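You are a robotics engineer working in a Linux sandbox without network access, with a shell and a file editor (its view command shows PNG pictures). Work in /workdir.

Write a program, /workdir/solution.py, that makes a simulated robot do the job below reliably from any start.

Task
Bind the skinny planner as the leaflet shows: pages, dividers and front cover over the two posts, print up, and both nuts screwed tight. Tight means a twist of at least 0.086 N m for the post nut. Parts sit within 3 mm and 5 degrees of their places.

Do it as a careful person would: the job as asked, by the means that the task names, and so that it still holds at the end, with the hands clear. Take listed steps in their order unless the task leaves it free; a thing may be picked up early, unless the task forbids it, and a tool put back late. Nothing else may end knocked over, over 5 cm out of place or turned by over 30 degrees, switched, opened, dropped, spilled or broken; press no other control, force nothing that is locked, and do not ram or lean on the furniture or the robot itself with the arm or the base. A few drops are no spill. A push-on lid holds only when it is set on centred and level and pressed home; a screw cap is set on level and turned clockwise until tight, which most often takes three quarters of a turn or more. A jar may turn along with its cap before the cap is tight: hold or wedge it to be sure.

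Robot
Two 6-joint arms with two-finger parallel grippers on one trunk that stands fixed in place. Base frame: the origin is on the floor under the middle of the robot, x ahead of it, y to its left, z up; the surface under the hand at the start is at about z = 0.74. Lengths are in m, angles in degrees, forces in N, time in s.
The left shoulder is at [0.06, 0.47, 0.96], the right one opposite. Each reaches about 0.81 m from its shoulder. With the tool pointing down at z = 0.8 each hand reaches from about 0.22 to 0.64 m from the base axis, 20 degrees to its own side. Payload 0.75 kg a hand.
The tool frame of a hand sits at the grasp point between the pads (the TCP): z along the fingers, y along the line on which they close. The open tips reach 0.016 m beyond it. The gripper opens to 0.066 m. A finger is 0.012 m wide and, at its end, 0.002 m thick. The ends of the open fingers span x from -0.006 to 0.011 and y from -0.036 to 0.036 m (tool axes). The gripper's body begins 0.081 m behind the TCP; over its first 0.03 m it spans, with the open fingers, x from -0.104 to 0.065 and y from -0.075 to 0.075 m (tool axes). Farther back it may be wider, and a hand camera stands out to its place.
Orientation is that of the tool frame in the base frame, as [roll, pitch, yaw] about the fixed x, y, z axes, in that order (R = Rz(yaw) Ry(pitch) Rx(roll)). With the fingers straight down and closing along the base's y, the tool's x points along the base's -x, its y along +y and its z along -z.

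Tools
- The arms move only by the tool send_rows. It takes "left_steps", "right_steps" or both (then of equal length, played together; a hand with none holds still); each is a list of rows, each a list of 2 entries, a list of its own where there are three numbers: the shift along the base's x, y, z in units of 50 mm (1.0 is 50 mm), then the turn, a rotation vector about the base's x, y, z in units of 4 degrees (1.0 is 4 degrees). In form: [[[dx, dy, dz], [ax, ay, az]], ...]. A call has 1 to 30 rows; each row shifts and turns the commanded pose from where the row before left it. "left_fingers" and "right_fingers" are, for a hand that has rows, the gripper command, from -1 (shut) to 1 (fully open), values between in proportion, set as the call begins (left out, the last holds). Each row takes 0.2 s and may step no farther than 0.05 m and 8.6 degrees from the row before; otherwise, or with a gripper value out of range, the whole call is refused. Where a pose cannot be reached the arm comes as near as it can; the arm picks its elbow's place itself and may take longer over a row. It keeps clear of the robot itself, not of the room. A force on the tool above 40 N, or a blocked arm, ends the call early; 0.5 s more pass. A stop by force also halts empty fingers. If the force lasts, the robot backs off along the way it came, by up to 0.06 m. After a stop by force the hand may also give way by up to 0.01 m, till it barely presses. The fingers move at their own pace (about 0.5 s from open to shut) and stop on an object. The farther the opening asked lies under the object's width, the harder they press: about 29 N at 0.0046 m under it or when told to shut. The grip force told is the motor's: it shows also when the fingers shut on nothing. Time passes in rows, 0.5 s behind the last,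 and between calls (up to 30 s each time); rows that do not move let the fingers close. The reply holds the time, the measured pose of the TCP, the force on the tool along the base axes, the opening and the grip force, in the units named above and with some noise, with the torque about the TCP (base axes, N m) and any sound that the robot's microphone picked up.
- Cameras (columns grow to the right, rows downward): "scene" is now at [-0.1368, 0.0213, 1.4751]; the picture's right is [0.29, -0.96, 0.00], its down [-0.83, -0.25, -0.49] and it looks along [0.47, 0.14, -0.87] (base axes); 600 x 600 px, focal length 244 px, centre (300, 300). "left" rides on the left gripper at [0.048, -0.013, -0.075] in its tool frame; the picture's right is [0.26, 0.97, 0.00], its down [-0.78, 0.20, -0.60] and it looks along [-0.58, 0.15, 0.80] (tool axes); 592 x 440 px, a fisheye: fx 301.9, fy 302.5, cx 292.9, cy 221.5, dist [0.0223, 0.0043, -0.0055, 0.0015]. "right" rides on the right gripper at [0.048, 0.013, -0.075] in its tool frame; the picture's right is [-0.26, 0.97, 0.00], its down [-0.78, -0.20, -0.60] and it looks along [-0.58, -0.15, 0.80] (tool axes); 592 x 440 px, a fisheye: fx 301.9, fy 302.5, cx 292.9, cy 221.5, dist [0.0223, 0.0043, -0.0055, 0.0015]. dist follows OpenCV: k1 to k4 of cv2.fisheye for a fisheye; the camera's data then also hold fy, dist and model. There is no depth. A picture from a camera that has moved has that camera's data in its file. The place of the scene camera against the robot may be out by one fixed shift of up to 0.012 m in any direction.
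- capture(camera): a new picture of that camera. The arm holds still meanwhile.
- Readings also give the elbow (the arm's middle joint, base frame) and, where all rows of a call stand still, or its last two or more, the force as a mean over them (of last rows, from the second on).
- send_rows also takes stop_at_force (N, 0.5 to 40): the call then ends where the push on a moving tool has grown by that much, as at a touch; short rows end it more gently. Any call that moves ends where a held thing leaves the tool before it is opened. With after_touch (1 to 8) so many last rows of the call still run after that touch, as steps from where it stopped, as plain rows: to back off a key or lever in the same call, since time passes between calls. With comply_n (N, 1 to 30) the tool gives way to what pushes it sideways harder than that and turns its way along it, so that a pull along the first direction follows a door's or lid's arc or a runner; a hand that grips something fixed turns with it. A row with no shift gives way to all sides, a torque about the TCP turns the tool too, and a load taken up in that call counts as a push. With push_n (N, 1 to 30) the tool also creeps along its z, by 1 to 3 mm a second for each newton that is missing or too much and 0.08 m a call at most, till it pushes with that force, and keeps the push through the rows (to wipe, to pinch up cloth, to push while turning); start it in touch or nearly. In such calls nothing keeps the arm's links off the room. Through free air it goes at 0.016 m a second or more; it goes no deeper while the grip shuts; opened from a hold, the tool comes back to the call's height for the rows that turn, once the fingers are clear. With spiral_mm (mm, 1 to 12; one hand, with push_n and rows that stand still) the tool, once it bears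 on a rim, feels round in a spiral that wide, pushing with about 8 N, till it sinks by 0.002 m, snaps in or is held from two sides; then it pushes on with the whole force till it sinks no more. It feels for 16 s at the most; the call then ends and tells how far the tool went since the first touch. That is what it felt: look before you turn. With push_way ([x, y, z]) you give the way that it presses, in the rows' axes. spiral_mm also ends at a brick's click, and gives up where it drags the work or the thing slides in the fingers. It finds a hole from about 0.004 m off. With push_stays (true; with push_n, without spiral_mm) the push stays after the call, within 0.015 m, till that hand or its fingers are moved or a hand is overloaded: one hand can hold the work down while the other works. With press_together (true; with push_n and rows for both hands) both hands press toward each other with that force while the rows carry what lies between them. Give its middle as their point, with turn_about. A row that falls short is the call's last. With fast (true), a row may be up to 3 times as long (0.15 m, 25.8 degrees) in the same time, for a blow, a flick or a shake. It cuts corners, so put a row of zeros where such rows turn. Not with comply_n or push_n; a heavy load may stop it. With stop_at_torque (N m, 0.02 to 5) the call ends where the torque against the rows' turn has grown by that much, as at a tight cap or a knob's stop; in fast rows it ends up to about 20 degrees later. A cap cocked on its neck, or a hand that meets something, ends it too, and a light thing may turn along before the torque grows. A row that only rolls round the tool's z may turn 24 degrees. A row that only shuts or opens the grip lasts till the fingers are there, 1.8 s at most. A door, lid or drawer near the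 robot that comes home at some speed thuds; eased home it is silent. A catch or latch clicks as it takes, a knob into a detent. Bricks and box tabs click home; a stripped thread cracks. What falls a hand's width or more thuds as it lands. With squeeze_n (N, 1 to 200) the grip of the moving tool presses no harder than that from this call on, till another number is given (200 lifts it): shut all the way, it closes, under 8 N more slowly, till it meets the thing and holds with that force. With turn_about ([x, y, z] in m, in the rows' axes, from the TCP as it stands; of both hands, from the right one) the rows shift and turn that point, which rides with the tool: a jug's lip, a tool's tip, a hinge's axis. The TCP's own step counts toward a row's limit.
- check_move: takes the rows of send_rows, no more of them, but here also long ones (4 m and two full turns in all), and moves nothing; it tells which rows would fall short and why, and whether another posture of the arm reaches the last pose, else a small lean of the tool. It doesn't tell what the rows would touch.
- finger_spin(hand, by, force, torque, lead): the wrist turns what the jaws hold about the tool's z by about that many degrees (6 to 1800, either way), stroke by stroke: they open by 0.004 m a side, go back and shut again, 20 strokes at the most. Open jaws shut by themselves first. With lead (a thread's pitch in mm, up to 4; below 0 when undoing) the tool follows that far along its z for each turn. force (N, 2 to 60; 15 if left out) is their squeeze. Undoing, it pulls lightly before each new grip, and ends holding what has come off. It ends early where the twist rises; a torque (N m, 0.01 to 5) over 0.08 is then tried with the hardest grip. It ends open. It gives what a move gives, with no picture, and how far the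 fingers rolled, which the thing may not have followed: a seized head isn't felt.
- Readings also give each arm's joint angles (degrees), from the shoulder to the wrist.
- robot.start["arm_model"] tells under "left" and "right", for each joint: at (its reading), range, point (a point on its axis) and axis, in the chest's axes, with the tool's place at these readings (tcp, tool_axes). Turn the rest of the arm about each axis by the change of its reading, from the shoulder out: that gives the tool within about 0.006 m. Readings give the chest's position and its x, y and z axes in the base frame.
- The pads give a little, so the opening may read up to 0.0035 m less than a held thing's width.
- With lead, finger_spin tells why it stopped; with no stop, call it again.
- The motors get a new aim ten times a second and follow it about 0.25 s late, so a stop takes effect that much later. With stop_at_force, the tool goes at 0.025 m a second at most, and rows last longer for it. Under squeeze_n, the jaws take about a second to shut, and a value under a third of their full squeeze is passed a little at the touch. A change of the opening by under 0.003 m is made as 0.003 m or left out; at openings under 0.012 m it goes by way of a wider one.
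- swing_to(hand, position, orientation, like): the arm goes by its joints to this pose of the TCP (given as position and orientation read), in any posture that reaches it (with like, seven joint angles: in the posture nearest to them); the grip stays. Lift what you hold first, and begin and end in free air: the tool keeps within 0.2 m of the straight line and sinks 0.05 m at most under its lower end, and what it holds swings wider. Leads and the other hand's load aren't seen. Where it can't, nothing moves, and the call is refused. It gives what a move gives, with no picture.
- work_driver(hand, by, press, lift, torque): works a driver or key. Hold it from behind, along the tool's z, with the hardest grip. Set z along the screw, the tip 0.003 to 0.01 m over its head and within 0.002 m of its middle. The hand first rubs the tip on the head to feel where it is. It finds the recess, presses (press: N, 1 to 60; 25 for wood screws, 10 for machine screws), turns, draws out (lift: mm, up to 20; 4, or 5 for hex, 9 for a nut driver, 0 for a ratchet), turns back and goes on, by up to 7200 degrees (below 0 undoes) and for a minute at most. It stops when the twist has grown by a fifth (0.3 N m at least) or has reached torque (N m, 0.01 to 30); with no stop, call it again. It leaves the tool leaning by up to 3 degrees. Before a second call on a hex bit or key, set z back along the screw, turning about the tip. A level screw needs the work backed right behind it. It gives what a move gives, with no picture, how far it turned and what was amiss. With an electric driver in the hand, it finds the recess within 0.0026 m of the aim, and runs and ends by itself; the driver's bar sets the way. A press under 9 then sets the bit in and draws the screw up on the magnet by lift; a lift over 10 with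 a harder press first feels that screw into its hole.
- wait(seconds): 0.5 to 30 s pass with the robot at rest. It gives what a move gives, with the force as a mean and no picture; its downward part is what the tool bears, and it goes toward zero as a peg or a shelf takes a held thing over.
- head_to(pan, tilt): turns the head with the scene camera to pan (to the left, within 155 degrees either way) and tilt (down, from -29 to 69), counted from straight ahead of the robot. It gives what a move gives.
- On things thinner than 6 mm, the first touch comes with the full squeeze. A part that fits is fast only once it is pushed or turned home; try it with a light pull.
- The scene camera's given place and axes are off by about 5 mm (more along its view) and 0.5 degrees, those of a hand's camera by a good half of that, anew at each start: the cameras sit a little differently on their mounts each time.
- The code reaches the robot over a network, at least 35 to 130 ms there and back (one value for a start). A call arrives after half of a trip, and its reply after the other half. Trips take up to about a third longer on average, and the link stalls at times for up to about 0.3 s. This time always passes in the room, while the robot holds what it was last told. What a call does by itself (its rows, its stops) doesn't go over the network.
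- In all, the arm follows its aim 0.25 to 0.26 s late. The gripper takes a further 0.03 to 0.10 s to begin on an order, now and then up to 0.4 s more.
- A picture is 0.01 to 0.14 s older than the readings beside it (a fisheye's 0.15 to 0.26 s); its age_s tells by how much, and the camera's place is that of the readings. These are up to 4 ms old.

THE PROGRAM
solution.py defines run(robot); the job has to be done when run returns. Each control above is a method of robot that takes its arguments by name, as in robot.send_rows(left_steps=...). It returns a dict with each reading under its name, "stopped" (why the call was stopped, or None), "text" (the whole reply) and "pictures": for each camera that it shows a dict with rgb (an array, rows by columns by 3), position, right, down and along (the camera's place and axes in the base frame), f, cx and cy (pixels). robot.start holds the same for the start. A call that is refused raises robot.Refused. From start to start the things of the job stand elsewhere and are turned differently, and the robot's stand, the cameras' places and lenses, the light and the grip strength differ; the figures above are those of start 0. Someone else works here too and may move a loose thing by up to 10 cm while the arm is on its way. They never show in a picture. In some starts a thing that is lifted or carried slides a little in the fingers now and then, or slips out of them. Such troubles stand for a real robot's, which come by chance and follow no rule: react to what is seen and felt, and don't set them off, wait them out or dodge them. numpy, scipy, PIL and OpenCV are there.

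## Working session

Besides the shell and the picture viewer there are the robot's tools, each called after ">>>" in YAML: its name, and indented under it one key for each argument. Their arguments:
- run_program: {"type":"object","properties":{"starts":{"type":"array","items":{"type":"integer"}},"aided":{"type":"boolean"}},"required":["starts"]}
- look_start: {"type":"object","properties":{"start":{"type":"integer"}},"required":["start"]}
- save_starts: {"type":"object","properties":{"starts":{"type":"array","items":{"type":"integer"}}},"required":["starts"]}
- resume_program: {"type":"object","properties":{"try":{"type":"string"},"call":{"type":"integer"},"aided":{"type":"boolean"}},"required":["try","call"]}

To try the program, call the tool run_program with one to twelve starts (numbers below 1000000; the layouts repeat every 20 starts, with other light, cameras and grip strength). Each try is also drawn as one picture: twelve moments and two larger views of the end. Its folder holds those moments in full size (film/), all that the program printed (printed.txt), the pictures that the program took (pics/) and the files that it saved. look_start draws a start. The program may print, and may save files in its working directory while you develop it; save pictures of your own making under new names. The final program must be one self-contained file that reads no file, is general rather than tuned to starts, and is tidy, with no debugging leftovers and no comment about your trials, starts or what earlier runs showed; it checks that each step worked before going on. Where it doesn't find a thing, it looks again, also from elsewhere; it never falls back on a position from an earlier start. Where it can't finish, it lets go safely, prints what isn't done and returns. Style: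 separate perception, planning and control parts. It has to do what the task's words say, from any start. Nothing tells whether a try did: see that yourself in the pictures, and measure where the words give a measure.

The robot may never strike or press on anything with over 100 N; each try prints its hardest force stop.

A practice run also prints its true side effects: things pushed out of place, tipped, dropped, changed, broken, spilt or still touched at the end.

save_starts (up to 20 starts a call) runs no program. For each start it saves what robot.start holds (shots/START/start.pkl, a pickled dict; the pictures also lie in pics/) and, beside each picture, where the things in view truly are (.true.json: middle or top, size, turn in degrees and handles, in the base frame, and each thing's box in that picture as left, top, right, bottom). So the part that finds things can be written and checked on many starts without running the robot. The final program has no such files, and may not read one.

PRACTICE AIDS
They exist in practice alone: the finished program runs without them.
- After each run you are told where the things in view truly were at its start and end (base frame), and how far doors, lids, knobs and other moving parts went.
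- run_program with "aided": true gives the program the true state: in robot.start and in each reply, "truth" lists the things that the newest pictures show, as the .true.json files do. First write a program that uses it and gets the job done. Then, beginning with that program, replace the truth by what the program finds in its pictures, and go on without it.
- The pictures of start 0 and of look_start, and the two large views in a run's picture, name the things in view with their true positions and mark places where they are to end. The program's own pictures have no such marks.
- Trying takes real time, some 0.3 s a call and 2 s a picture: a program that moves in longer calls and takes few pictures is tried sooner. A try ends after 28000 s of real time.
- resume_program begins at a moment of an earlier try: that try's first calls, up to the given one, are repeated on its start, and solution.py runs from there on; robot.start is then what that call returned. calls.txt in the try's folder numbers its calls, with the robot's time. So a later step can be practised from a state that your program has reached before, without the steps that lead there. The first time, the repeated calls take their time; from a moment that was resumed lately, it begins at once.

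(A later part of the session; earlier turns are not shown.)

```bash
cd /workdir && cat src/b_edges.py src/c_fit.py src/d_find.py; cat dev/trace.py dev/sheets.py dev/tv.sh
```

```text
# ======================================================================================
# The parts and the gripper
# ======================================================================================

# An edge is a row of numbers: a point on it, its direction, the way out of the area that it
# bounds, whether that area is the brighter (1) or the darker side (-1), and the wall under it.
POINT, ALONG, OUTWARD, POLARITY, WALL = slice(0, 3), slice(3, 6), slice(6, 9), 9, 10


def line_edges(start, end, outward, polarity=0, wall=0.0, trim=1.5, pitch=1.5):
    """Edges along a line that is given in millimetres."""
    start, end = np.array(start, float), np.array(end, float)
    length = np.linalg.norm(end - start)
    along = (end - start) / length
    places = np.linspace(trim, length - trim, max(2, int((length - 2 * trim) / pitch) + 1))
    return np.array([[*(start + along * s) * MM, *along, *outward, polarity, wall] for s in places])


def outline_edges(corners, **options):
    """Edges round a flat polygon whose corners (millimetres) run counter-clockwise."""
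    corners = np.c_[corners, np.zeros(len(corners))]
    return np.vstack([line_edges(a, b, np.cross(unit(b - a), [0, 0, 1]), **options)
                      for a, b in zip(corners, np.roll(corners, -1, 0))
                      if np.linalg.norm(b - a) > 4])


def circle_edges(x, y, radius, polarity=0, count=16, wall=0.0):
    """Edges round a flat circle that is given in millimetres."""
    return np.array([[(x + radius * np.cos(a)) * MM, (y + radius * np.sin(a)) * MM, 0,
                      -np.sin(a), np.cos(a), 0, np.cos(a), np.sin(a), 0, polarity, wall]
                     for a in (np.arange(count) + 0.5) * 2 * np.pi / count])


def box(x0, x1, y0, y1):
    return [(x0, y0), (x1, y0), (x1, y1), (x0, y1)]


TABLE_Z, TRAY_FLOOR_Z, TRAY_RIM_Z, RAIL_Z, POST_TOP_Z = 0.740, 0.746, 0.750, 0.758, 0.775
POSTS = np.array([[-36.0, 18.4, 0], [36.0, 18.4, 0]]) * MM
HOLE_RADIUS = 3.2 * MM
SHEET = box(-58.5, 58.5, -28, 28)

BLACK, CREAM, WHITE = (22, 21, 23), (205, 188, 152), (215, 200, 178)
TRAY_COLOUR, TABLE_COLOUR = (64, 64, 63), (184, 164, 126)


@dataclass(eq=False)
class Part:
    """A part as seen from above: coloured patches to search for and edges to measure by."""
    name: str
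    thickness: float
    patches: list
    edges: np.ndarray
    length: float = 117 * MM
    width: float = 56 * MM

    @property
    def colour(self):
        return self.patches[0][1]

    @cached_property
    def footprint(self):
        """A grid of points over the sheet and its tab."""
        outlines = [np.float32(patch) for patch, _ in self.patches]
        grid = [(x, y) for x in np.arange(-58.5, 70, 3) for y in np.linspace(-28, 28, 19)]
        inside = [p for p in grid if any(cv2.pointPolygonTest(o, p, False) >= 0 for o in outlines)]
        return np.c_[inside, np.zeros(len(inside))] * MM

    def underside(self, place):
        """The corners of the part's lower face."""
        corners = box(-self.length / 2, self.length / 2, -self.width / 2, self.width / 2)
        return carry(place, np.c_[corners, [-self.thickness] * 4])


def rim_edges(thickness, polarity=0):
    return outline_edges(SHEET, polarity=polarity, wall=thickness, trim=4, pitch=2)


def hole_edges():
    return np.vstack([circle_edges(x, y, HOLE_RADIUS / MM, polarity=-1) for x, y, _ in POSTS / MM])


def page_block(name, colour):
    return Part(name, 5 * MM, [(SHEET, colour)], np.vstack([rim_edges(5 * MM), hole_edges()]))


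def divider(name, colour, tab_y):
    tab = [(58.5, tab_y - 12), (69.5, tab_y - 10), (69.5, tab_y + 10), (58.5, tab_y + 12)]
    rim = rim_edges(3 * MM)
    rim = rim[(rim[:, 0] < 58 * MM) | (np.abs(rim[:, 1] - tab_y * MM) > 14 * MM)]
    dots = [circle_edges(-48.73 + 19.9 * (column + row % 2 / 2), 8.75 - 6.31 * row, 1.95, 1, 6)
            for row in range(6) for column in range(5 - row % 2)]
    return Part(name, 3 * MM, [(SHEET, colour), (tab, colour)], np.vstack([rim, hole_edges(), *dots]))


def printed_cover(name, patches, colour):
    edges = [rim_edges(3 * MM, polarity=-1)] + [outline_edges(p, polarity=1) for p in patches]
    return Part(name, 3 * MM, [(SHEET, BLACK)] + [(p, colour) for p in patches], np.vstack(edges))


STRIPES = [(-47.07, -38.3), (-30.05, -21.27), (-12.89, -5.58), (22.31, 30.05), (38.3, 47.07)]
BACK_COVER = printed_cover("back cover", [box(-55.9, 55.9, -26.25, 12.25)], CREAM)
LEAFLET_ORDER = [
    page_block("note pages", (145, 168, 186)),
    divider("teal divider", (40, 140, 112), -13),
    page_block("week pages", WHITE),
    divider("orange divider", (215, 112, 34), 13),
    page_block("month pages", (212, 140, 146)),
    printed_cover("front cover", [box(*stripe, -26.25, 12.15) for stripe in STRIPES], WHITE),
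]

NUT = Part("nut", 10 * MM, [], circle_edges(0, 0, 7.3, count=60, wall=10 * MM), 14.6 * MM, 14.6 * MM)
NUT_BORE = circle_edges(0, 0, 2.75, polarity=-1)
THREAD_PITCH, THREAD_TURNS = 0.7 * MM, 6

# A tray's frame is turned like the sheets in its slots. Its floor, rims and rails are boxes,
# given by their middle, length and width in millimetres and by the height of their top.
TRAY_EDGES = outline_edges(box(-136, 136, -126, 126), polarity=-1, trim=5, pitch=5)
TRAY_SIDE = 130 * MM
TRAY_SLOTS = [shift(15 * MM, y * MM) for y in (-86, 0, 86)]
TRAY_BOXES = ([(0, 0, 280, 260, TRAY_FLOOR_Z)]
              + [(x, 0, 4, 260, TRAY_RIM_Z) for x in (-138, 138)]
              + [(0, y, 280, 4, TRAY_RIM_Z) for y in (-128, 128)]
              + [(x, 0, 9, 234, RAIL_Z) for x in (-25, 55)])


def post_edges(post, eye):
    """The outline of a post's chamfered top as seen from `eye`, in a frame level with that top."""
    radius, top_radius, chamfer = 2.55, 1.6, 1.8
    away = (post - eye)[:2] / eye[2]
    bearing = np.arctan2(away[1], away[0])
    edges = []
    for angle in bearing + np.linspace(-80, 80, 13) * DEG:
        out = np.array([np.cos(angle), np.sin(angle), 0])
        shoulder_shows = radius - chamfer * (away @ out[:2]) > top_radius
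        point = out * radius - [0, 0, chamfer] if shoulder_shows else out * top_radius
        edges.append([*(post + point * MM), -out[1], out[0], 0, *out, 0, 0])
    for angle in bearing + np.array([-90, 90]) * DEG:
        out = np.array([np.cos(angle), np.sin(angle), 0])
        edges += [[*(post + (out * radius - [0, 0, depth]) * MM), 0, 0, 1, *out, 0, 0]
                  for depth in np.linspace(chamfer, 7, 6)]
    return np.array(edges)


DOWN = pose(np.diag([-1.0, 1.0, -1.0]))
TIP_DEPTH = 16 * MM
FULL_OPENING = 66 * MM
HAND_BODY = np.c_[box(-104, 65, -75, 75), [-81] * 4] * MM
# The outline of a finger's end, in millimetres in the tool frame, from its pad outwards.
FINGER_INNER = [(-15.75, 3.87, -24), (-1.57, 0, 16), (7.6, 0, 16)]
FINGER_OUTER = [(8.2, 2.19, 16), (12.3, 10.54, -4)]


def finger_corners(opening, side):
    return (np.array(FINGER_INNER + FINGER_OUTER) + [0, opening / MM / 2, 0]) * [1, side, 1]


def finger_ends(opening):
    """The corners of both fingers' ends, in the tool frame."""
    return np.vstack([finger_corners(opening, side)[1:4] for side in (1, -1)]) * MM


def finger_edges(opening):
    edges = []
    for side in (1, -1):
        up_inside, far, near, outside, up_outside = finger_corners(opening, side)
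        edges += [line_edges(far, near, (0, -side, 0), -1, trim=1, pitch=0.7),
                  line_edges(far, up_inside, (-1, 0, 0), -1, trim=3),
                  line_edges(outside, up_outside, (1, 0, 0), -1, trim=2, pitch=1)]
    return np.vstack(edges)


# ======================================================================================
# Perception
# ======================================================================================

class Picture:
    """An image with its lens and the camera's pose."""

    def __init__(self, data, gains=1.0):
        self.image = cv2.GaussianBlur(np.float32(np.asarray(data["rgb"]) * gains), (0, 0), 0.5)
        self.focal = np.array([data["f"], data.get("fy", data["f"])])
        self.centre = np.array([data["cx"], data["cy"]])
        self.fisheye = np.array(data["dist"]) if data.get("model") == "fisheye" else None
        axes = np.array([data["right"], data["down"], data["along"]]).T
        self.pose = pose(nearest_rotation(axes), data["position"])
        self.free = np.ones(self.image.shape[:2], np.uint8)

    def project(self, points):
        """The pixels of points that are given in the camera's own frame."""
        if self.fisheye is None:
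            return points[..., :2] / np.maximum(points[..., 2:], 1e-6) * self.focal + self.centre
        radius = np.maximum(np.hypot(points[..., 0], points[..., 1]), 1e-12)
        angle = np.arctan2(radius, points[..., 2])
        bent = angle * np.polyval(np.r_[self.fisheye[::-1], 1], angle ** 2)
        return points[..., :2] * (bent / radius)[..., None] * self.focal + self.centre

    def sample(self, pixels, method=cv2.INTER_CUBIC):
        pixels = np.clip(pixels, -50, 2000).astype(np.float32)
        return cv2.remap(self.image, pixels[..., 0], pixels[..., 1], method)

    def shows(self, pixels):
        """Which of these pixels lie in the picture and aren't hidden by the hand."""
        column, row = np.moveaxis(np.round(np.clip(pixels, -50, 2000)).astype(int), -1, 0)
        rows, columns = self.free.shape
        inside = (column > 2) & (row > 2) & (column < columns - 3) & (row < rows - 3)
        return inside & (self.free[row.clip(0, rows - 1), column.clip(0, columns - 1)] > 0)

    def pixels_of(self, points):
        return self.project(carry(inverse(self.pose), points))

    def hide(self, polygon):
        polygons = [np.round(polygon).astype(np.int32)]
        cv2.fillPoly(self.free, polygons, 0)
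        cv2.polylines(self.free, polygons, True, 0, 7)


@dataclass
class Fit:
    """Where a set of edges lies, and which share of them the picture bears out."""
    place: np.ndarray
    in_camera: np.ndarray
    support: float
    information: np.ndarray


def edge_points(edges, in_camera):
    """The edges' points as the camera sees them: a wall that faces it ends at its foot."""
    points = edges[:, POINT].copy()
    eye = inverse(in_camera)[:3, 3]
    points[:, 2] -= edges[:, WALL] * (((eye - points) * edges[:, OUTWARD]).sum(1) > 0)
    return points


def seek_edges(picture, points, edges, in_camera, reach):
    """Looks across each edge, within `reach` pixels, for the nearest clear step in colour."""
    def direction(vectors):
        return unit(picture.project(carry(in_camera, points + 0.1 * MM * vectors)) - pixels)

    pixels = picture.project(carry(in_camera, points))
    along = direction(edges[:, ALONG])
    across = along[:, ::-1] * [1, -1]
    across *= np.sign((direction(edges[:, OUTWARD]) * across).sum(1))[:, None]
    offsets = np.arange(-reach - 1.5, reach + 1.51, 0.25)
    line = pixels[:, None] + across[:, None] * offsets[None, :, None]
    profile = sum(picture.sample(line + side * along[:, None]) for side in (-0.8, 0, 0.8)) / 3
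    fall = profile[:, :-8] - profile[:, 8:]
    offsets = offsets[4:-4]
    polarity = np.sign(fall.sum(2))
    strength = np.linalg.norm(fall, axis=2) * (polarity * edges[:, POLARITY, None] >= 0)
    rows = np.arange(len(edges))
    best = (strength * np.exp(-0.5 * (offsets / (0.8 * reach)) ** 2)).argmax(1)
    for _ in range(4):
        best = best.clip(2, len(offsets) - 3)
        best += np.stack([strength[rows, best + k] for k in (-1, 0, 1)]).argmax(0) - 1
    best = best.clip(2, len(offsets) - 3)
    before, peak, after = (strength[rows, best + k] for k in (-2, 0, 2))
    fraction = np.clip(0.5 * (before - after) / np.minimum(before - 2 * peak + after, -1e-6), -1, 1)
    found = pixels + across * (offsets[best] + 0.5 * fraction)[:, None]
    visible = picture.shows(pixels)
    clear = visible & (peak > 10) & (peak >= before) & (peak >= after)
    return found, across, polarity[rows, best], clear, visible


def fit_edges(picture, edges, place, spread, reaches):
    """Moves `place` (by about `spread` at most) till the edges lie on those in the picture.

    A seventh unknown is how far bright areas bloom into dark ones.
    """
    guess = inverse(picture.pose) @ place
    prior = np.diag(np.r_[spread, 0.3] ** -2.0)
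    state = np.zeros(7)
    for reach in reaches:
        in_camera = guess @ nudge(state)
        points = edge_points(edges, in_camera)
        found, across, polarity, clear, visible = seek_edges(picture, points, edges, in_camera, reach)
        if clear.sum() < 8:
            return Fit(place, guess, 0.0, np.zeros((6, 6)))

        def misses(x):
            pixels = picture.project(carry(guess @ nudge(x), points[clear]))
            return ((pixels - found[clear]) * across[clear]).sum(1) + x[6] * polarity[clear]

        miss, slope = jacobian(misses, state, [1e-5] * 3 + [1e-4] * 3 + [1e-3])
        step = np.zeros(7)
        for scale in reach / np.array([1, 2, 3, 5, 6]):
            weight = 0.25 / scale ** 2 / (1 + ((miss + slope @ step) / scale) ** 2) ** 2
            normal = (slope.T * weight) @ slope
            step = -np.linalg.solve(normal + prior, (slope.T * weight) @ miss + prior @ state)
        state = state + step
    support = (np.abs(miss + slope @ step) < 0.7).sum() / max(visible.sum(), len(edges) / 2)
    return Fit(place @ nudge(state), guess @ nudge(state), support, normal[:6, :6])


def best_fit(picture, edges, places, spread, reaches):
    fits = [fit_edges(picture, edges, place, spread, reaches) for place in places]
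    return max(fits, key=lambda fit: fit.support)


def hide_fingers(picture, mount, opening):
    """Marks the two wedges of a hand camera's picture that its fingers fill."""
    for side in (1, -1):
        wedge = picture.project(carry(inverse(mount), finger_corners(opening, side) * MM))
        wedge[0] += 900 * unit(wedge[0] - wedge[1])
        wedge[-1] += 900 * unit(wedge[-1] - wedge[-2])
        picture.hide(wedge)


def hide_part(picture, part, place):
    """Marks what a part in the hand covers."""
    corners = part.underside(place)
    corners = np.vstack([corners, corners + part.thickness * place[:3, 2]])
    shares = np.linspace(0, 1, 8)[:, None, None]
    points = (corners + shares * (np.roll(corners, 1, 0) - corners)).reshape(-1, 3)
    picture.hide(cv2.convexHull(picture.pixels_of(points).astype(np.float32))[:, 0])


def fit_mount(picture, tool, opening):
    """The camera's pose in the tool frame, from where the fingers' ends appear; or None."""
    offsets = [np.zeros(3), *(2.2 * MM * np.vstack([np.eye(3), -np.eye(3)]))]
    fit = best_fit(picture, finger_edges(opening), [tool @ shift(*offset) for offset in offsets],
                   [2 * MM] * 3 + [1e-4] * 3, (9, 6, 4, 2))
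    return inverse(fit.in_camera) if fit.support > 0.8 else None


def contrast_features(image):
    """Brightness and two hues as logarithms, so that exposure and colour cast only add to them."""
    red, green, blue = np.moveaxis(np.log(np.maximum(np.asarray(image, np.float32), 0) + 25), -1, 0)
    return np.stack([(red + green + blue) / 3, 2 * (red - green), 2 * (blue - green)], -1)


def top_view(picture, z, area, pitch):
    """The picture laid on a level plane; rows run along the base's x, columns along its y."""
    x0, x1, y0, y1 = area
    x, y = np.meshgrid(np.arange(x0, x1, pitch), np.arange(y0, y1, pitch), indexing="ij")
    pixels = picture.pixels_of(np.stack([x, y, np.full_like(x, z)], -1))
    return picture.sample(pixels, cv2.INTER_LINEAR), picture.shows(pixels)


def drawn(part, yaw, pitch, ground, margin=10 * MM):
    """The part on a plain ground as a top view would show it, and the area that counts."""
    fine = 3
    reach = max(np.linalg.norm(patch, axis=1).max() for patch, _ in part.patches) * MM + margin
    half = int(reach / pitch) + 1
    size = (2 * half + 1) * fine
    image = np.full((size, size, 3), ground, np.float32)
    area = np.zeros((size, size), np.float32)
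    for patch, colour in part.patches:
        corners = np.array(patch) * MM @ turn([0, 0, yaw])[:2, :2].T / pitch * fine + (size - 1) / 2
        polygon = [np.round(corners[:, ::-1]).astype(np.int32)]
        cv2.fillPoly(image, polygon, colour)
        cv2.fillPoly(area, polygon, 1)
        cv2.polylines(area, polygon, True, 1, int(2 * margin / pitch * fine))
    image, area = (cv2.resize(a, None, fx=1 / fine, fy=1 / fine, interpolation=cv2.INTER_AREA)
                   for a in (image, area))
    return contrast_features(cv2.GaussianBlur(image, (0, 0), 0.8)), area


def peaks(scores, area, pitch, spacing, count):
    """The highest points of a top view's scores, as (row, column, x, y), best first."""
    scores = scores.astype(np.float32)
    for _ in range(count):
        row, column = np.unravel_index(scores.argmax(), scores.shape)
        yield row, column, area[0] + row * pitch, area[2] + column * pitch
        cv2.circle(scores, (int(column), int(row)), int(spacing / pitch), -9, -1)


def under(values, kernel):
    return cv2.filter2D(values, -1, kernel, borderType=cv2.BORDER_CONSTANT)


def search(picture, part, z, area, pitch, yaws, count):
    """The likeliest level poses of a part at about height z, best first."""
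    image, shown = top_view(picture, z, area, pitch)
    shown = shown.astype(np.float32)
    view = contrast_features(cv2.GaussianBlur(image, (0, 0), 0.6)) * shown[..., None]
    energy = (view ** 2).sum(2)
    best, best_yaw = np.full(shown.shape, -1.0), np.zeros(shown.shape)
    for yaw in yaws:
        drawings = [drawn(part, yaw, pitch, ground) for ground in (TRAY_COLOUR, TABLE_COLOUR)]
        weight = drawings[0][1]
        seen = under(shown, weight) + 1e-3
        means = np.stack([under(view[..., k], weight) / seen for k in range(3)], -1)
        spread = np.maximum(under(energy, weight) - seen * (means ** 2).sum(2), 0)
        for drawing, _ in drawings:
            drawing = drawing - np.average(drawing.reshape(-1, 3), 0, weight.ravel())
            kernel = drawing * weight[..., None]
            overlap = sum(under(view[..., k], kernel[..., k]) - means[..., k] * under(shown, kernel[..., k])
                          for k in range(3))
            own = (kernel * drawing).sum()
            likeness = overlap / np.sqrt(own * (spread + 0.1 * own))
            best_yaw[likeness > best] = yaw
            best = np.maximum(best, likeness)
    return [flat_pose(x, y, z, best_yaw[row, column])
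            for row, column, x, y in peaks(best, area, pitch, part.width / 2, count)]
import pickle as _pickle, time as _time, traceback as _tb
cv2.setNumThreads(1)
np.set_printoptions(precision=1,suppress=True,linewidth=220)
class _Abort(BaseException): pass
_CAP_T,_CAP_S=1500,7
_S={'setbacks':0,'t':0.,'pic':0,'depth':0,'call':0,'truth':[]}
_out=None
def _log(*a):
    _out.write('%6.1f c%-4d p%-3d '%(_S['t'],_S['call'],_S['pic'])+'  '*_S['depth']+' '.join(str(x) for x in a)+'\n'); _out.flush()
def _sh(x):
    if isinstance(x,np.ndarray) and x.shape==(4,4):
        if x[2,2]<0: return 'T'+_sh(x@DOWN)
        return '<%.1f %.1f %.1f|%.1f %.1f %.1f>'%(*(x[:3,3]*1e3),*Rotation.from_matrix(x[:3,:3]).as_euler('xyz',degrees=True))
    if isinstance(x,Part): return x.name
    if isinstance(x,Arm): return x.hand
    if isinstance(x,Fit): return 'fit %.2f %s'%(x.support,_sh(x.place))
    if isinstance(x,Leg): return 'leg %.1f %s hold%s %s->%s %s'%(x.cost,x.arm.hand,_sh(x.hold),_sh(x.start),_sh(x.end),'last' if x.is_last else 'relay')
    if isinstance(x,Slide): return 'slide %.1f %s %s'%(x.cost,_sh(x.grip),_sh(x.way))
    if isinstance(x,(list,tuple)) and len(x)>6: return '[%d]'%len(x)
    if isinstance(x,(list,tuple)): return '['+', '.join(_sh(y) for y in x)+']'
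    if isinstance(x,(float,np.floating)): return '%.4g'%x
    if isinstance(x,(Picture,Binder,np.ndarray,Landmark)) or callable(x): return '.'
    return str(x)
def _wrap(owner,name,enter=False,extra=None,quiet=False):
    f=owner[name] if isinstance(owner,dict) else getattr(owner,name)
    def g(*a,**k):
        args=' '.join(s for s in map(_sh,a) if s!='.')
        if enter: _log('>',name,args)
        _S['depth']+=enter; t=_time.process_time()
        try: r=f(*a,**k)
        except Exception as e: _S['depth']-=enter; _log('!',name,type(e).__name__,e); raise
        _S['depth']-=enter; t=_time.process_time()-t
        if quiet and not r: return r
        if not enter or r is not None or extra: _log('=',name,'' if enter else args,'->',_sh(r),extra(*a) if extra else '','(%.0fs cpu)'%t if t>2 and not enter else '')
        return r
    if isinstance(owner,dict): owner[name]=g
    else: setattr(owner,name,g)
def _st(b,*a):
    A=b.arm; r=A.reply
    return 'tool%s w%.1f F%s'%(_sh(A.tool),A.opening*1e3,r[A.hand+'_wrist_force'])+(' grip'+_sh(b.load.grip) if b.load else '')
for _n in ('sight_sheet','sight_held','sight_posts','sight_nuts','spot_sheets','spot_nuts','spot_tray','sight_level_sheet','sight_nut_on_post'): _wrap(globals(),_n)
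for _n in ('bind_sheet','fit_nut','survey','find','thread_sheet','set_nut','nut_on','screw_down','put_down','wedge_planner','slide_planner','slide_home','overview'): _wrap(Binder,_n,True)
_wrap(Binder,'calibrate',True,lambda b,p:'err %s mount %s miss %.2f'%(b.arm.model.errors[:12]/DEG,b.arm.model.errors[12:15]*1e3,b.arm.model.worst_miss(b.arm.model.landmarks[-1])*1e3))
for _n in ('pick','look_with_load','lower_and_let_go'): _wrap(Binder,_n,False,_st)
for _n in ('choose_leg','choose_slide','sight_tray'): _wrap(Binder,_n)
_wrap(Binder,'note_if_bound',quiet=True)
_wb=Binder.wind_back
def _wind_back(b,*a):
    _wb(b,*a)
    if _S['truth']: _S['all']=True; b.robot.capture(camera=b.arm.hand); _S['all']=False
Binder.wind_back=_wind_back
_wrap(Binder,'take_hold_of_nut',False,_st); _wrap(Binder,'turn_nut',False,lambda b,*a:'Tz %.2f'%b.arm.reply[b.arm.hand+'_wrist_torque'][2])
_wrap(Arm,'set_on',False,lambda A,goal,p:'err %s'%(difference(A.tool,goal)*[1e3,1e3,1e3,57,57,57]))
_print=print
def print(*a):
    if a and str(a[0]).startswith('Setback'): _S['setbacks']+=1
    _log('PRINT',*a); _print(*a)
def _truth(T):
    out=[]
    for t in T:
        n=t['name']
        if not any(w in n for w in ('cover','block','divider','nut','tray','leaflet')): continue
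        same=[u for u in _S['truth'] if u['name']==n]
        u=min(same,key=lambda u:np.linalg.norm(np.subtract(u['centre'],t['centre']))) if same else None
        d=np.linalg.norm(np.subtract(u['centre'],t['centre'])) if u else 9
        if u is None or (n=='post nut' and len(same)<2 and d>.1): _S['truth'].append(dict(t)); new=True
        else:
            new=d>.0025 or abs((u['yaw']-t['yaw']+180)%360-180)>2 or abs(u['tilt']-t['tilt'])>2 or (_S.get('all') and (n=='back cover' or (n=='post nut' and t['centre'][2]>.765)))
            if new: u.update(t)
        if new: out.append('%s(%d,%d,%d|%d,t%d)'%(''.join(w[:4] for w in n.split()[:2]),*np.round(np.array(t['centre'])*1e3),t['yaw']+90,t['tilt']))
    if out: _log('TRUE',' '.join(out))
class Recorder:
    def __init__(s,robot):
        s._r=robot; s.start=robot.start; s.Refused=robot.Refused; s._f=open('log.pkl','wb'); s._put('start',{},robot.start)
    def _put(s,name,k,r):
        if isinstance(r,dict) and name!='start' and r.get('pictures'):
            r=dict(r,pictures={c:{k_:v for k_,v in p.items() if k_!='rgb'} for c,p in r['pictures'].items()})
        _pickle.dump((name,k,r),s._f); s._f.flush()
    def __getattr__(s,name):
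        def call(**k):
            _S['call']+=1
            if _S['t']>_CAP_T or _S['setbacks']>_CAP_S: raise _Abort('cap')
            try: r=getattr(s._r,name)(**k)
            except s.Refused as e: s._put(name,k,'Refused '+str(e)); _log('REFUSED',name,e); raise
            s._put(name,k,r); _S['t']=r.get('time',_S['t']); _S['pic']+=name=='capture'
            if name=='capture': _truth(r.get('truth',[]))
            odd=[l for l in r['text'].split('\n') if not l.startswith(('left','right','chest','head','time','truth','taken','every row'))]
            if odd and 'torque grew' not in odd[0]: _log('NOTE',name,' / '.join(odd)[:260])
            return r
        return call
_run=run
def run(robot):
    global _out
    _out=open('trace.txt','w')
    try: _run(Recorder(robot))
    except _Abort: _log('ABORTED by dev cap'); print('ABORTED by dev cap')
    except Exception: _log(_tb.format_exc()); raise
    _log('end cpu %.0f'%_time.process_time())
"""sheets.py RUN... : the picks, set-ons and setbacks of the sheet stage"""
import sys,re
def poses(l): return [[float(x) for x in re.split('[ |]',m)] for m in re.findall(r'<([-\d. |]+)>',l)]
for run in sys.argv[1:]:
    o='== '+run
    for l in open('/workdir/runs/%s/trace.txt'%run):
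        if '> fit_nut' in l: o+='\n nuts from %s'%l.split()[0]; break
        t=l.split()[0] if l.strip() else ''
        if '> bind_sheet' in l: o+='\n %s %s %s:'%(t,l.split()[2],l.split()[5])
        elif 'PRINT' in l: o+=' !!'+l.strip()[-28:]
        elif '= set_on' in l: o+=' z%s'%l.split('err [')[1].split()[2]
        elif '= pick' in l:
            P=poses(l); m=re.search(r'leg (\S+) (\w+)',l)
            o+=' [%s%s%s%s @%.0f,%.0f,%.0f|%.0f d%.0f]'%(m[2][0],m[1],' lean%.0f'%P[0][4] if abs(P[0][4])>1 else '',' s%.0f'%P[0][0] if P[0][0] else '',*P[1][:3],P[1][5],16-P[4][2])
    print(o)
#!/bin/bash
# tv.sh RUN from to : compact trace view
sed -n "${2:-1},${3:-9999}p" /workdir/runs/$1/trace.txt | sed -e 's/ F\[[^]]*\]//; s/ c[0-9]* */ /; s/|0\.0 0\.0 /|/g; s/|-0\.0 -*0\.0 /|/g; s/|0\.0 -0\.0 /|/g; s/ -> None//; s/  */ /g; s/hold<0.0 0.0 0.0|0.0>/hold0/' | cut -c1-${4:-200}
```

```bash
cd /workdir && ls runs && python dev/sheets.py $(ls runs | grep '^018')
```

```text
002_start8
003_start0
004_start4
005_start4
006_start9
007_start9
008_start8
009_start8
010_start8
011_start8
012_start8
013_start8
014_start28
014_start8
015_start28
015_start48
015_start68
015_start8
016_start0
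017_start100
017_start103
017_start110
017_start117
018_start200
018_start202
018_start203
018_start205
018_start207
018_start209
018_start210
018_start214
018_start217
018_start219
== 018_start200
 95.1 p35 note: [l0.2 @331,516,763|-1 d11] z-1.7 z-5.9
 175.8 p45 teal: [r6.8 @337,-135,761|-4 d9] [r6.8 @251,-113,758|176 d11] [r6.8 @253,-110,758|176 d12] [r5.3 @253,-112,758|175 d11] !!t get nearer to the planner.
 314.4 p61 teal: [l1.2 @256,69,755|85 d8] z-1.6 z-1.3 z-4.9
 407.2 p76 week: [l0.2 @329,429,763|-1 d11] z-3.3 !!se is now the measured one).
 472.1 p82 week: [l4.1 @374,253,754|69 d3] z-4.6
 581.9 p106 orange: [l0.3 @359,34,761|-5 d11] z-3.7
 619.8 p114 month: [l0.2 @333,602,763|-1 d13] z-5.8
 655.2 p121 front: !! down round the front cover.
 675.1 p123 front: [l0.7 @350,-48,761|-5 d4] z-5.2
 nuts from 740.3
== 018_start202
 94.9 p38 note: [l0.1 @321,483,763|1 d10] z-3.8
 141.1 p46 teal: [r5.0 @355,-150,761|-4 d12] [l2.2 @256,64,756|-94 d3] z-5.2
 218.8 p57 week: [l0.1 @324,397,763|1 d9] z-5.1
 253.0 p65 orange: [l0.2 @357,22,761|-4 d7] z-4. z-1.4 z-1.5 z-1.1 z1.9 !!er didn't go onto the posts.
 378.0 p86 orange: [l0.2 @356,23,761|-5 d11] z-3.4 z-0. z0.1 z0.1 z-0.1 !!er didn't go onto the posts.
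 544.4 p108 orange: [l0.2 @357,19,761|-4 d11] z-5.7
 577.6 p115 month: [l0.1 @318,570,763|1 d9] z-6.2
 621.7 p122 front: [l2.0 lean-15 @351,-63,761|-4 d7] z-5.2
 nuts from 659.0
== 018_start203
 97.7 p29 note: [l0.0 @388,494,763|-0 d10] z-5.4
 139.9 p34 teal: [r5.0 @412,-169,761|7 d11] [l2.2 @281,26,755|-82 d4] z-5.6
 208.4 p44 week: [l0.0 @388,408,763|-1 d10] z-5.4
 238.3 p50 orange: [l0.1 @388,11,761|9 d8] z-4.7
 272.9 p55 month: [l0.1 @389,581,763|-1 d10] z-4.8
 334.4 p62 front: [r2.8 @401,-84,761|7 d7] [l0.1 @305,-9,756|9 d7] z-4.
 nuts from 406.7
== 018_start205
 109.0 p41 note: [l0.3 @447,495,763|1 d11] z-3.9
 152.3 p48 teal: [r5.2 @418,-156,761|-6 d13] [l3.7 s36 @345,50,756|86 d11] z-1.6 z-4.9 !!er didn't go onto the posts.
 336.3 p68 teal: [l0.3 @450,498,761|1 d11] z-6.7
 411.8 p79 week: [l0.3 @448,409,763|1 d10] z-6.4
 476.1 p85 orange: [l1.0 lean8 @447,27,761|-4 d8] z-6.3
 526.3 p95 month: [l0.3 @444,581,763|1 d9] z-5.5
 588.0 p100 front: [r2.9 @426,-70,761|-6 d6] [l1.2 @362,38,757|176 d7] z-5.
 nuts from 688.6
== 018_start207
 93.6 p38 note: [l0.0 @415,506,763|2 d10] z-6.7
 139.9 p43 teal: [l2.5 lean15 @383,-59,761|-6 d8] z-5.3
 177.0 p50 week: [l0.0 @418,421,763|2 d10] z-6.4
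 212.5 p58 orange: [l0.1 @399,113,761|-6 d12] z-5.8
 251.6 p64 month: [l0.1 @411,592,763|2 d8] z-6.8
 284.6 p70 front: [l0.1 @391,27,761|-6 d8] z-5.7
 nuts from 312.0
== 018_start209
 96.2 p37 note: [l0.0 @385,459,763|0 d9] z-4.
 134.2 p43 teal: [r7.8 @410,-110,761|-1 d11] [l5.0 lean22 @304,-127,756|-90 d7] z-5.1
 256.3 p55 week: [l0.0 @386,373,763|0 d10] z-9.1
 307.3 p61 orange: [l0.1 @404,70,761|-0 d10] z-5.9
 358.2 p70 month: [l0.0 @384,546,763|0 d10] z-4.9
 418.4 p77 front: [l1.7 lean-15 @405,-16,761|0 d9] z-4.9
 nuts from 466.7
== 018_start210
 96.9 p39 note: [l0.1 @396,449,763|8 d10] z-4.9
 138.2 p46 teal: [r6.0 @427,-259,761|6 d12] [l3.4 lean8 @292,-68,756|96 d7] z-4.7
 226.2 p56 week: [l0.1 @408,364,763|8 d10] z-4.7
 262.1 p63 orange: [r6.1 @407,-88,761|6 d9] [l3.4 lean8 @290,-68,756|97 d4] z-5.2
 346.9 p74 month: [l0.1 @384,535,763|8 d10] z-4.9 !!n't lie flat on the planner.
 384.6 p80 month: [l3.0 @376,146,769|-99 d4] z-6.3
 429.8 p89 front: [r5.0 @416,-173,761|6 d8] [l2.4 lean8 @292,-68,755|97 d7] z-4.4
 nuts from 518.1
== 018_start214
 92.1 p33 note: [l0.1 @341,451,763|8 d10] z-1.6 z-2.1 z-5.5
 164.6 p46 teal: [r11.1 @354,-173,761|6 d9] [r13.3 @253,-192,752|-84 d5] [r13.3 @255,-194,752|-84 d6] [r13.3 @251,-192,752|-85 d6] !!t get nearer to the planner.
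 293.8 p62 teal: [r13.3 @253,-192,752|-84 d5] [r13.6 @250,-191,752|-84 d3] [r13.3 @249,-194,752|-85 d5] [r13.3 @253,-192,752|-84 d4] !!t get nearer to the planner.
 498.9 p89 teal: [r13.3 @252,-192,752|-84 d5] [r13.3 @253,-193,752|-84 d6] [r13.3 @253,-192,752|-84 d6] [r13.3 @252,-193,752|-84 d6] !!t get nearer to the planner.
 627.1 p105 teal: [r13.3 @254,-192,752|-83 d5] [r13.3 @253,-193,752|-85 d6] [r13.3 @255,-194,752|-84 d6] [r13.7 @251,-192,752|-84 d6] !!t get nearer to the planner.
 816.9 p129 teal: [r13.6 @254,-192,752|-84 d6] [r13.3 @253,-191,752|-84 d5] !!r can't be found or reached.
 1115.2 p172 teal: [r14.5 @251,-192,752|-84 d4] [r14.1 @253,-206,752|-83 d6] [r14.1 @255,-207,752|-83 d5] [r14.2 @253,-205,752|-84 d6] !!t get nearer to the planner.
 1425.6 p212 teal: [r13.9 @254,-206,752|-84 d6] [r13.9 @255,-207,752|-84 d5] !!0   PRINT ABORTED by dev cap
== 018_start217
 138.6 p50 note: [l4.0 @454,382,763|-8 d10] [l1.3 @373,511,755|81 d4] z-4.4
 263.9 p73 teal: [r4.9 @443,-222,761|2 d10] [l3.5 @322,-32,754|92 d4] z-7.3
 347.5 p87 week: [l0.3 @442,297,763|-8 d9] z-4.6
 386.1 p95 orange: [r4.0 @437,-49,761|2 d8] [l1.2 lean-8 @342,-55,759|-178 d10] z-6.6
 474.0 p104 month: [l1.9 lean8 @469,465,763|-11 d10] z-6.8
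 516.8 p112 front: [r3.6 @440,-136,761|2 d9] [l0.9 @341,-57,757|2 d8] z-6. !!n't lie flat on the planner.
 603.4 p122 front:
 nuts from 610.1
== 018_start219
 98.1 p30 note: [l0.2 @394,502,763|-10 d12] z-5.7
 166.4 p35 teal: [r13.3 @412,-187,761|-2 d8] [l10.7 lean30 s36 @311,-194,754|88 d4] z-2.4 z-4.4
 277.8 p47 week: [l0.2 @378,417,763|-10 d9] z-4.5
 340.6 p52 orange: [l1.5 lean-8 @420,-17,761|-2 d12] z-5.4
 380.8 p56 month: [l0.3 @409,587,763|-10 d9] z-5.1
 418.4 p63 front: [r3.0 @415,-101,761|-2 d8] [l0.2 @334,-8,756|178 d4] z-4.9 z2.6 z4.1 z4.3 z4.5 !!er didn't go onto the posts.
 622.0 p81 front: [l0.4 @336,-11,756|178 d6] !!er didn't go onto the posts.
 689.7 p91 front: [l0.3 @337,-12,756|177 d7] z-0.1 z-0.2 z-0.2 z-2.1 !!er didn't go onto the posts.
 830.9 p109 front: [l0.2 @337,-15,757|177 d7] z0.1 z-4.8
 nuts from 892.5
```

```bash
cd /workdir && grep -n "bind_sheet" runs/018_start202/trace.txt; dev/tv.sh 018_start202 $(grep -n "bind_sheet orange" runs/018_start202/trace.txt | head -1 | cut -d: -f1) $(( $(grep -n "bind_sheet orange" runs/018_start202/trace.txt | head -1 | cut -d: -f1) + 60 )) 220
```

```text
58:  94.9 c84   p38  > bind_sheet note pages
77: 141.1 c113  p46  > bind_sheet teal divider
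105: 218.8 c158  p57  > bind_sheet week pages
124: 253.0 c183  p65  > bind_sheet orange divider
178: 364.4 c256  p86  ! bind_sheet Setback the orange divider didn't go onto the posts
182: 378.0 c263  p86  > bind_sheet orange divider
236: 530.9 c351  p108 ! bind_sheet Setback the orange divider didn't go onto the posts
240: 544.4 c358  p108 > bind_sheet orange divider
260: 577.6 c383  p115 > bind_sheet month pages
279: 621.7 c411  p122 > bind_sheet front cover
 253.0 p65 > bind_sheet orange divider
 253.0 p65 = choose_leg orange divider <368.1 24.0 761.0|-4.1> <411.8 189.5 778.0|-77.0> -> leg 0.2 left hold0 <368.1 24.0 761.0|-4.1>-><411.8 189.5 778.0|-77.0> last 
 257.1 p67 = sight_sheet orange divider <368.1 24.0 761.0|-4.1> -> fit 1.00 <357.1 21.3 762.9|-0.4 -0.0 -4.0> 
 257.1 p67 = choose_leg orange divider <356.9 22.1 761.6|-4.0> <411.8 189.5 778.0|-77.0> -> leg 0.2 left hold0 <356.9 22.1 761.6|-4.0>-><411.8 189.5 778.0|-77.0> last 
 259.2 p69 = sight_sheet orange divider <356.9 22.1 761.6|-4.0> -> fit 1.00 <357.0 22.0 761.8|-0.3 0.0 -4.1> 
 267.0 p69 = pick orange divider leg 0.2 left hold0 <356.9 22.2 761.3|-4.1>-><411.8 189.5 778.0|-77.0> last toolT<359.9 16.2 819.4|-0.8 -0.2 -4.5> w55.2 gripT<1.2 0.0 9.0|0.0> 
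 267.0 p69 > thread_sheet 
 270.6 p70 TRUE orantab(345,145,810|-76,t2)
 270.6 p70 = sight_held orange divider <336.7 145.8 811.4|0.6 -0.5 -77.2> -> fit 0.96 <336.7 146.4 811.7|1.3 -0.4 -76.5> 
 270.6 p70 = look_with_load -> . toolT<336.9 144.6 820.3|0.6 -0.5 -77.2> w55.2 gripT<1.8 0.0 8.7|-0.6 -0.1 -0.7> 
 270.6 p70 = sight_level_sheet week pages <411.8 189.5 756.0|-77.0> -> fit 0.90 <411.4 189.9 756.1|0.1 0.0 -77.0> 
 270.6 p70 = sight_posts <411.4 189.9 775.1|-76.9> -> fit 1.00 <410.3 190.5 775.1|-76.9> 
 281.9 p70 = set_on left T<410.7 188.7 786.8|-0.6 -0.1 -77.6> err [-1.6 0.6 -4. 0.2 0.3 0.1] 
 281.9 p71 TRUE orantab(417,191,772|-76,t3)
 281.9 p72 = sight_held orange divider <408.5 191.5 774.1|-0.2 0.3 -76.8> -> fit 0.99 <408.5 191.4 774.1|0.3 2.7 -76.9> 
 281.9 p72 = look_with_load -> . toolT<408.9 189.7 782.8|-0.9 0.2 -77.5> w55.2 gripT<1.4 0.1 8.8|-1.2 -2.5 -0.6> 
 285.2 p73 TRUE backcove(414,197,757|-76,t0) notepage(415,197,745|-76,t0) tealtab(416,192,749|-76,t0) weekpage(415,197,753|-76,t0) orantab(343,146,809|-76,t1)
 285.2 p73 = sight_held orange divider <334.7 146.5 811.2|0.3 -0.3 -76.9> -> fit 0.96 <334.7 146.5 811.2|0.2 -0.4 -77.0> 
 285.2 p73 = look_with_load -> . toolT<335.0 145.2 819.9|-0.9 -2.9 -77.5> w55.2 gripT<1.4 0.1 8.7|-1.2 -2.5 -0.6> 
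 285.2 p73 = sight_level_sheet week pages <411.4 189.9 756.1|-76.9> -> fit 0.90 <408.2 191.5 756.1|0.2 0.1 -76.7> 
 285.2 p73 = sight_posts <408.2 191.5 775.1|-76.8> -> fit 1.00 <407.1 192.1 775.1|-76.8> 
 302.0 p73 = set_on left T<407.5 190.8 786.8|-1.2 -2.5 -77.4> err [-2.1 0.9 -1.4 0.3 0.5 0. ] 
 302.0 p74 TRUE orantab(413,193,775|-76,t0)
 302.0 p75 = sight_held orange divider <404.9 193.7 776.7|-0.4 0.5 -76.7> -> fit 1.00 <404.9 193.6 776.7|-0.4 0.5 -76.7> 
 302.0 p75 = look_with_load -> . toolT<405.4 192.3 785.4|-1.6 -2.0 -77.2> w55.2 gripT<1.4 0.1 8.8|-1.2 -2.5 -0.6> 
 305.2 p76 TRUE backcove(410,200,757|-76,t0) notepage(412,199,745|-76,t0) tealtab(412,194,749|-76,t0) weekpage(411,199,753|-76,t0) orantab(338,149,807|-76,t0)
 305.2 p76 = sight_held orange divider <329.8 150.4 809.1|-0.1 -0.4 -76.6> -> fit 0.96 <329.8 150.4 809.0|-0.3 -0.5 -76.6> 
 305.2 p76 = look_with_load -> . toolT<330.2 149.2 817.8|-1.3 -2.9 -77.2> w55.2 gripT<1.4 0.1 8.8|-1.0 -2.4 -0.6> 
 305.2 p76 = sight_level_sheet week pages <408.2 191.5 756.1|-76.8> -> fit 0.91 <404.7 194.2 756.1|0.1 0.1 -76.9> 
 305.2 p76 = sight_posts <404.7 194.2 775.1|-77.0> -> fit 0.98 <403.5 194.7 775.1|-77.0> 
 340.6 p76 = set_on left T<403.9 193.4 786.9|-1.0 -2.4 -77.6> err [-1.4 0.8 -1.5 -0. 0.1 -0. ] 
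 340.6 p77 TRUE orantab(410,195,775|-76,t0)
 340.6 p78 = sight_held orange divider <401.9 195.9 776.6|-0.1 0.0 -77.0> -> fit 1.00 <401.9 195.9 776.6|0.1 0.1 -77.0> 
 340.6 p78 = look_with_load -> . toolT<402.2 194.6 785.4|-1.1 -2.4 -77.6> w55.2 gripT<1.3 0.1 8.7|-1.2 -2.5 -0.5> 
 343.9 p79 TRUE orantab(335,151,810|-77,t1)
 343.9 p80 = sight_held orange divider <326.4 152.5 811.8|0.7 -0.2 -77.3> -> fit 0.96 <326.4 152.5 811.8|0.6 -0.3 -77.3> 
 343.9 p80 = look_with_load -> . toolT<326.7 151.2 820.5|-0.5 -2.6 -77.9> w55.2 gripT<1.4 0.1 8.7|-1.1 -2.4 -0.5> 
 343.9 p80 = sight_level_sheet week pages <404.7 194.2 756.1|-77.0> -> fit 0.91 <403.5 194.8 756.2|0.1 0.1 -76.9> 
 343.9 p80 = sight_posts <403.5 194.8 775.1|-76.9> -> fit 1.00 <402.3 195.4 775.1|-76.8> 
 352.3 p80 = set_on left T<402.7 194.0 786.8|-1.1 -2.4 -77.3> err [-1.4 -0.1 -1.1 0.2 0.2 0.2] 
 352.3 p81 TRUE orantab(409,195,776|-76,t0)
 352.3 p82 = sight_held orange divider <400.5 195.8 777.0|-0.1 0.3 -76.6> -> fit 0.99 <400.5 195.8 777.0|0.0 0.5 -76.6> 
 352.3 p82 = look_with_load -> . toolT<400.9 194.4 785.8|-1.2 -2.1 -77.1> w55.2 gripT<1.3 0.1 8.7|-1.2 -2.6 -0.5> 
 355.6 p83 TRUE backcove(408,202,757|-77,t0) notepage(409,201,745|-77,t0) tealtab(409,197,749|-77,t0) weekpage(409,201,753|-77,t0) orantab(333,148,809|-76,t1)
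 355.6 p84 = sight_held orange divider <323.9 148.8 810.8|-0.2 -0.5 -76.7> -> fit 0.95 <323.9 148.8 810.9|-0.2 -0.6 -76.7> 
 355.6 p84 = look_with_load -> . toolT<324.3 147.6 819.6|-1.4 -3.1 -77.2> w55.2 gripT<1.3 0.1 8.7|-1.2 -2.5 -0.5> 
 355.6 p84 = sight_level_sheet week pages <403.5 194.8 756.1|-76.9> 
 355.6 p84 = sight_sheet week pages <403.5 194.8 756.1|-76.9> -> fit 0.85 <405.5 198.2 752.4|-1.3 0.2 -77.4> 
 355.6 p84 = sight_posts <405.5 198.2 771.4|-77.4> -> fit 0.56 <404.1 198.1 771.4|-77.1> 
 364.4 p84 = set_on left T<404.5 196.8 783.1|-1.2 -2.5 -77.6> err [ 0.6 -1.1 1.9 -0.1 -0.2 0.1] 
 364.4 p85 TRUE orantab(413,197,776|-76,t2)
 364.4 p86 = sight_held orange divider <404.5 197.7 776.4|0.3 -0.1 -76.9> -> fit 0.99 <404.5 197.7 776.9|1.4 0.1 -77.0> 
 364.4 p86 = look_with_load -> . toolT<404.9 196.5 785.1|-0.9 -2.6 -77.4> w55.2 gripT<1.2 0.3 8.2|-2.3 -2.7 -0.3> 
 364.4 p86 ! thread_sheet Setback the orange divider didn't go onto the posts
 364.4 p86 ! bind_sheet Setback the orange divider didn't go onto the posts
 364.4 p86 PRINT Setback: the orange divider didn't go onto the posts.
 370.2 p86 > put_down <356.9 22.2 761.0|-4.1>
 378.0 p86 = lower_and_let_go <356.9 22.2 761.0|-4.1> 0.001 toolT<357.6 22.7 815.7|-2.2 -2.7 -5.4> w65.9 
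 378.0 p86 > bind_sheet orange divider
 378.0 p86 = choose_leg orange divider <356.9 22.2 761.0|-4.1> <405.5 198.2 778.0|-77.4> -> leg 0.2 left hold0 <356.9 22.2 761.0|-4.1>-><405.5 198.2 778.0|-77.4> last 
 379.5 p87 TRUE orantab(370,27,759|-4,t0)
```

```bash
cd /workdir && dev/tv.sh 018_start202 186 236 190 | grep -v look_with_load
```

```text
 387.6 p88 = pick orange divider leg 0.2 left hold0 <356.1 22.8 761.2|-4.7>-><405.5 198.2 778.0|-77.4> last toolT<357.0 21.5 816.8|0.2 0.5 -4.0> w55.2 gripT<-0.2 0.0 5.3|0.0> 
 387.6 p88 > thread_sheet 
 391.2 p89 TRUE orantab(338,155,814|-78,t1)
 391.2 p90 = sight_held orange divider <329.3 156.2 815.8|0.7 -0.2 -77.7> -> fit 0.97 <329.4 156.0 815.6|0.6 -0.6 -78.3> 
 391.2 p90 = sight_level_sheet week pages <405.5 198.2 752.4|-77.4> -> fit 0.68 <403.9 198.3 752.4|-77.4> 
 391.2 p90 = sight_sheet week pages <405.5 198.2 752.4|-77.4> -> fit 0.80 <405.3 199.2 750.6|-0.2 0.0 102.6> 
 391.2 p90 = sight_posts <403.9 198.3 771.4|-77.4> -> fit 0.54 <402.7 198.4 771.4|-77.5> 
 400.2 p90 = set_on left T<402.6 198.7 779.9|0.1 0.4 -77.0> err [-1.7 0.6 -3.4 0.3 0.6 -0.1] 
 400.2 p91 TRUE orantab(410,199,774|-77,t8)
 400.2 p92 = sight_held orange divider <400.8 199.6 771.3|-0.4 0.5 -77.6> -> fit 0.98 <401.2 199.8 775.5|8.2 -0.0 -77.2> 
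 403.4 p93 TRUE orantab(332,155,817|-77,t1)
 403.4 p94 = sight_held orange divider <323.4 156.5 818.8|0.3 0.7 -77.4> -> fit 0.96 <323.4 156.5 818.9|0.4 0.4 -77.4> 
 403.4 p94 = sight_level_sheet week pages <403.9 198.3 752.4|-77.4> -> fit 0.83 <404.2 198.8 752.1|-0.1 0.0 -77.5> 
 403.4 p94 = sight_posts <404.2 198.8 771.1|-77.5> -> fit 0.76 <403.4 198.6 771.1|-77.0> 
 431.4 p94 = set_on left T<403.1 198.7 775.3|-8.8 1.2 -77.0> err [ 0.8 -0.9 -0. -0.2 -0. 0.3] 
 431.4 p95 TRUE orantab(413,198,775|-76,t5)
 431.4 p96 = sight_held orange divider <403.7 198.4 774.3|0.1 -0.1 -76.7> -> fit 0.98 <404.0 198.4 776.4|4.6 0.1 -76.8> 
 434.8 p97 TRUE weekpage(406,203,753|-77,t0) orantab(337,156,824|-76,t1)
 434.8 p98 = sight_held orange divider <327.7 157.6 825.7|0.4 -0.1 -77.0> -> fit 0.96 <327.7 157.6 825.8|0.4 -0.2 -77.0> 
 434.8 p98 = sight_level_sheet week pages <404.2 198.8 752.1|-77.5> -> fit 0.78 <401.1 199.5 752.2|-77.1> 
 434.8 p98 = sight_sheet week pages <404.2 198.8 752.1|-77.5> -> fit 0.89 <398.6 197.9 756.2|0.1 0.0 -77.1> 
 434.8 p98 = sight_posts <398.7 197.9 775.1|-77.1> -> fit 1.00 <399.0 197.5 775.1|-77.4> 
 473.5 p98 = set_on left T<398.2 197.5 777.2|-13.4 1.0 -77.3> err [-1.4 -0.1 0.1 -0.1 0.3 -0. ] 
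 473.5 p99 TRUE orantab(406,197,777|-77,t0)
 473.5 p100 = sight_held orange divider <397.7 198.0 778.5|-0.2 0.1 -77.3> -> fit 1.00 <397.7 197.9 778.5|-0.2 0.1 -77.3> 
 477.0 p101 TRUE orantab(329,155,826|-76,t1)
 477.0 p102 = sight_held orange divider <320.5 156.4 827.7|0.2 -0.3 -76.8> -> fit 0.97 <320.5 156.4 827.7|0.3 -0.4 -76.8> 
 477.0 p102 = sight_level_sheet week pages <398.7 197.9 756.1|-77.1> -> fit 0.91 <398.7 198.0 756.2|0.1 -0.1 -77.1> 
 477.0 p102 = sight_posts <398.7 198.0 775.2|-77.1> -> fit 1.00 <399.2 197.5 775.2|-77.5> 
 513.3 p102 = set_on left T<398.5 197.5 777.2|-13.4 1.1 -77.5> err [-0.8 0.4 0.1 -0. 0.1 0.3] 
 513.3 p103 TRUE orantab(407,198,777|-77,t0)
 513.3 p104 = sight_held orange divider <398.3 198.3 778.4|-0.1 0.1 -77.3> -> fit 0.99 <398.3 198.3 778.4|0.0 0.2 -77.3> 
 516.7 p105 TRUE orantab(332,152,828|-76,t1)
 516.7 p106 = sight_held orange divider <323.2 153.1 829.3|-0.1 -0.6 -76.5> -> fit 0.98 <323.3 153.1 829.3|-0.1 -0.7 -76.5> 
 516.7 p106 = sight_level_sheet week pages <398.7 198.0 756.2|-77.1> -> fit 0.92 <398.4 197.9 756.4|0.2 -0.0 -77.1> 
 516.7 p106 = sight_posts <398.4 197.9 775.2|-77.1> -> fit 1.00 <399.0 197.5 775.2|-77.6> 
 530.9 p106 = set_on left T<398.2 197.6 777.3|-13.4 1.1 -77.5> err [ 0. 0.1 -0.1 0. -0.1 -0.1] 
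 530.9 p107 TRUE orantab(407,197,777|-77,t0)
 530.9 p108 = sight_held orange divider <399.0 197.8 778.7|0.1 0.1 -77.6> -> fit 0.99 <399.0 197.8 778.7|0.2 0.2 -77.6> 
 530.9 p108 ! thread_sheet Setback the orange divider didn't go onto the posts
 530.9 p108 ! bind_sheet Setback the orange divider didn't go onto the posts
```

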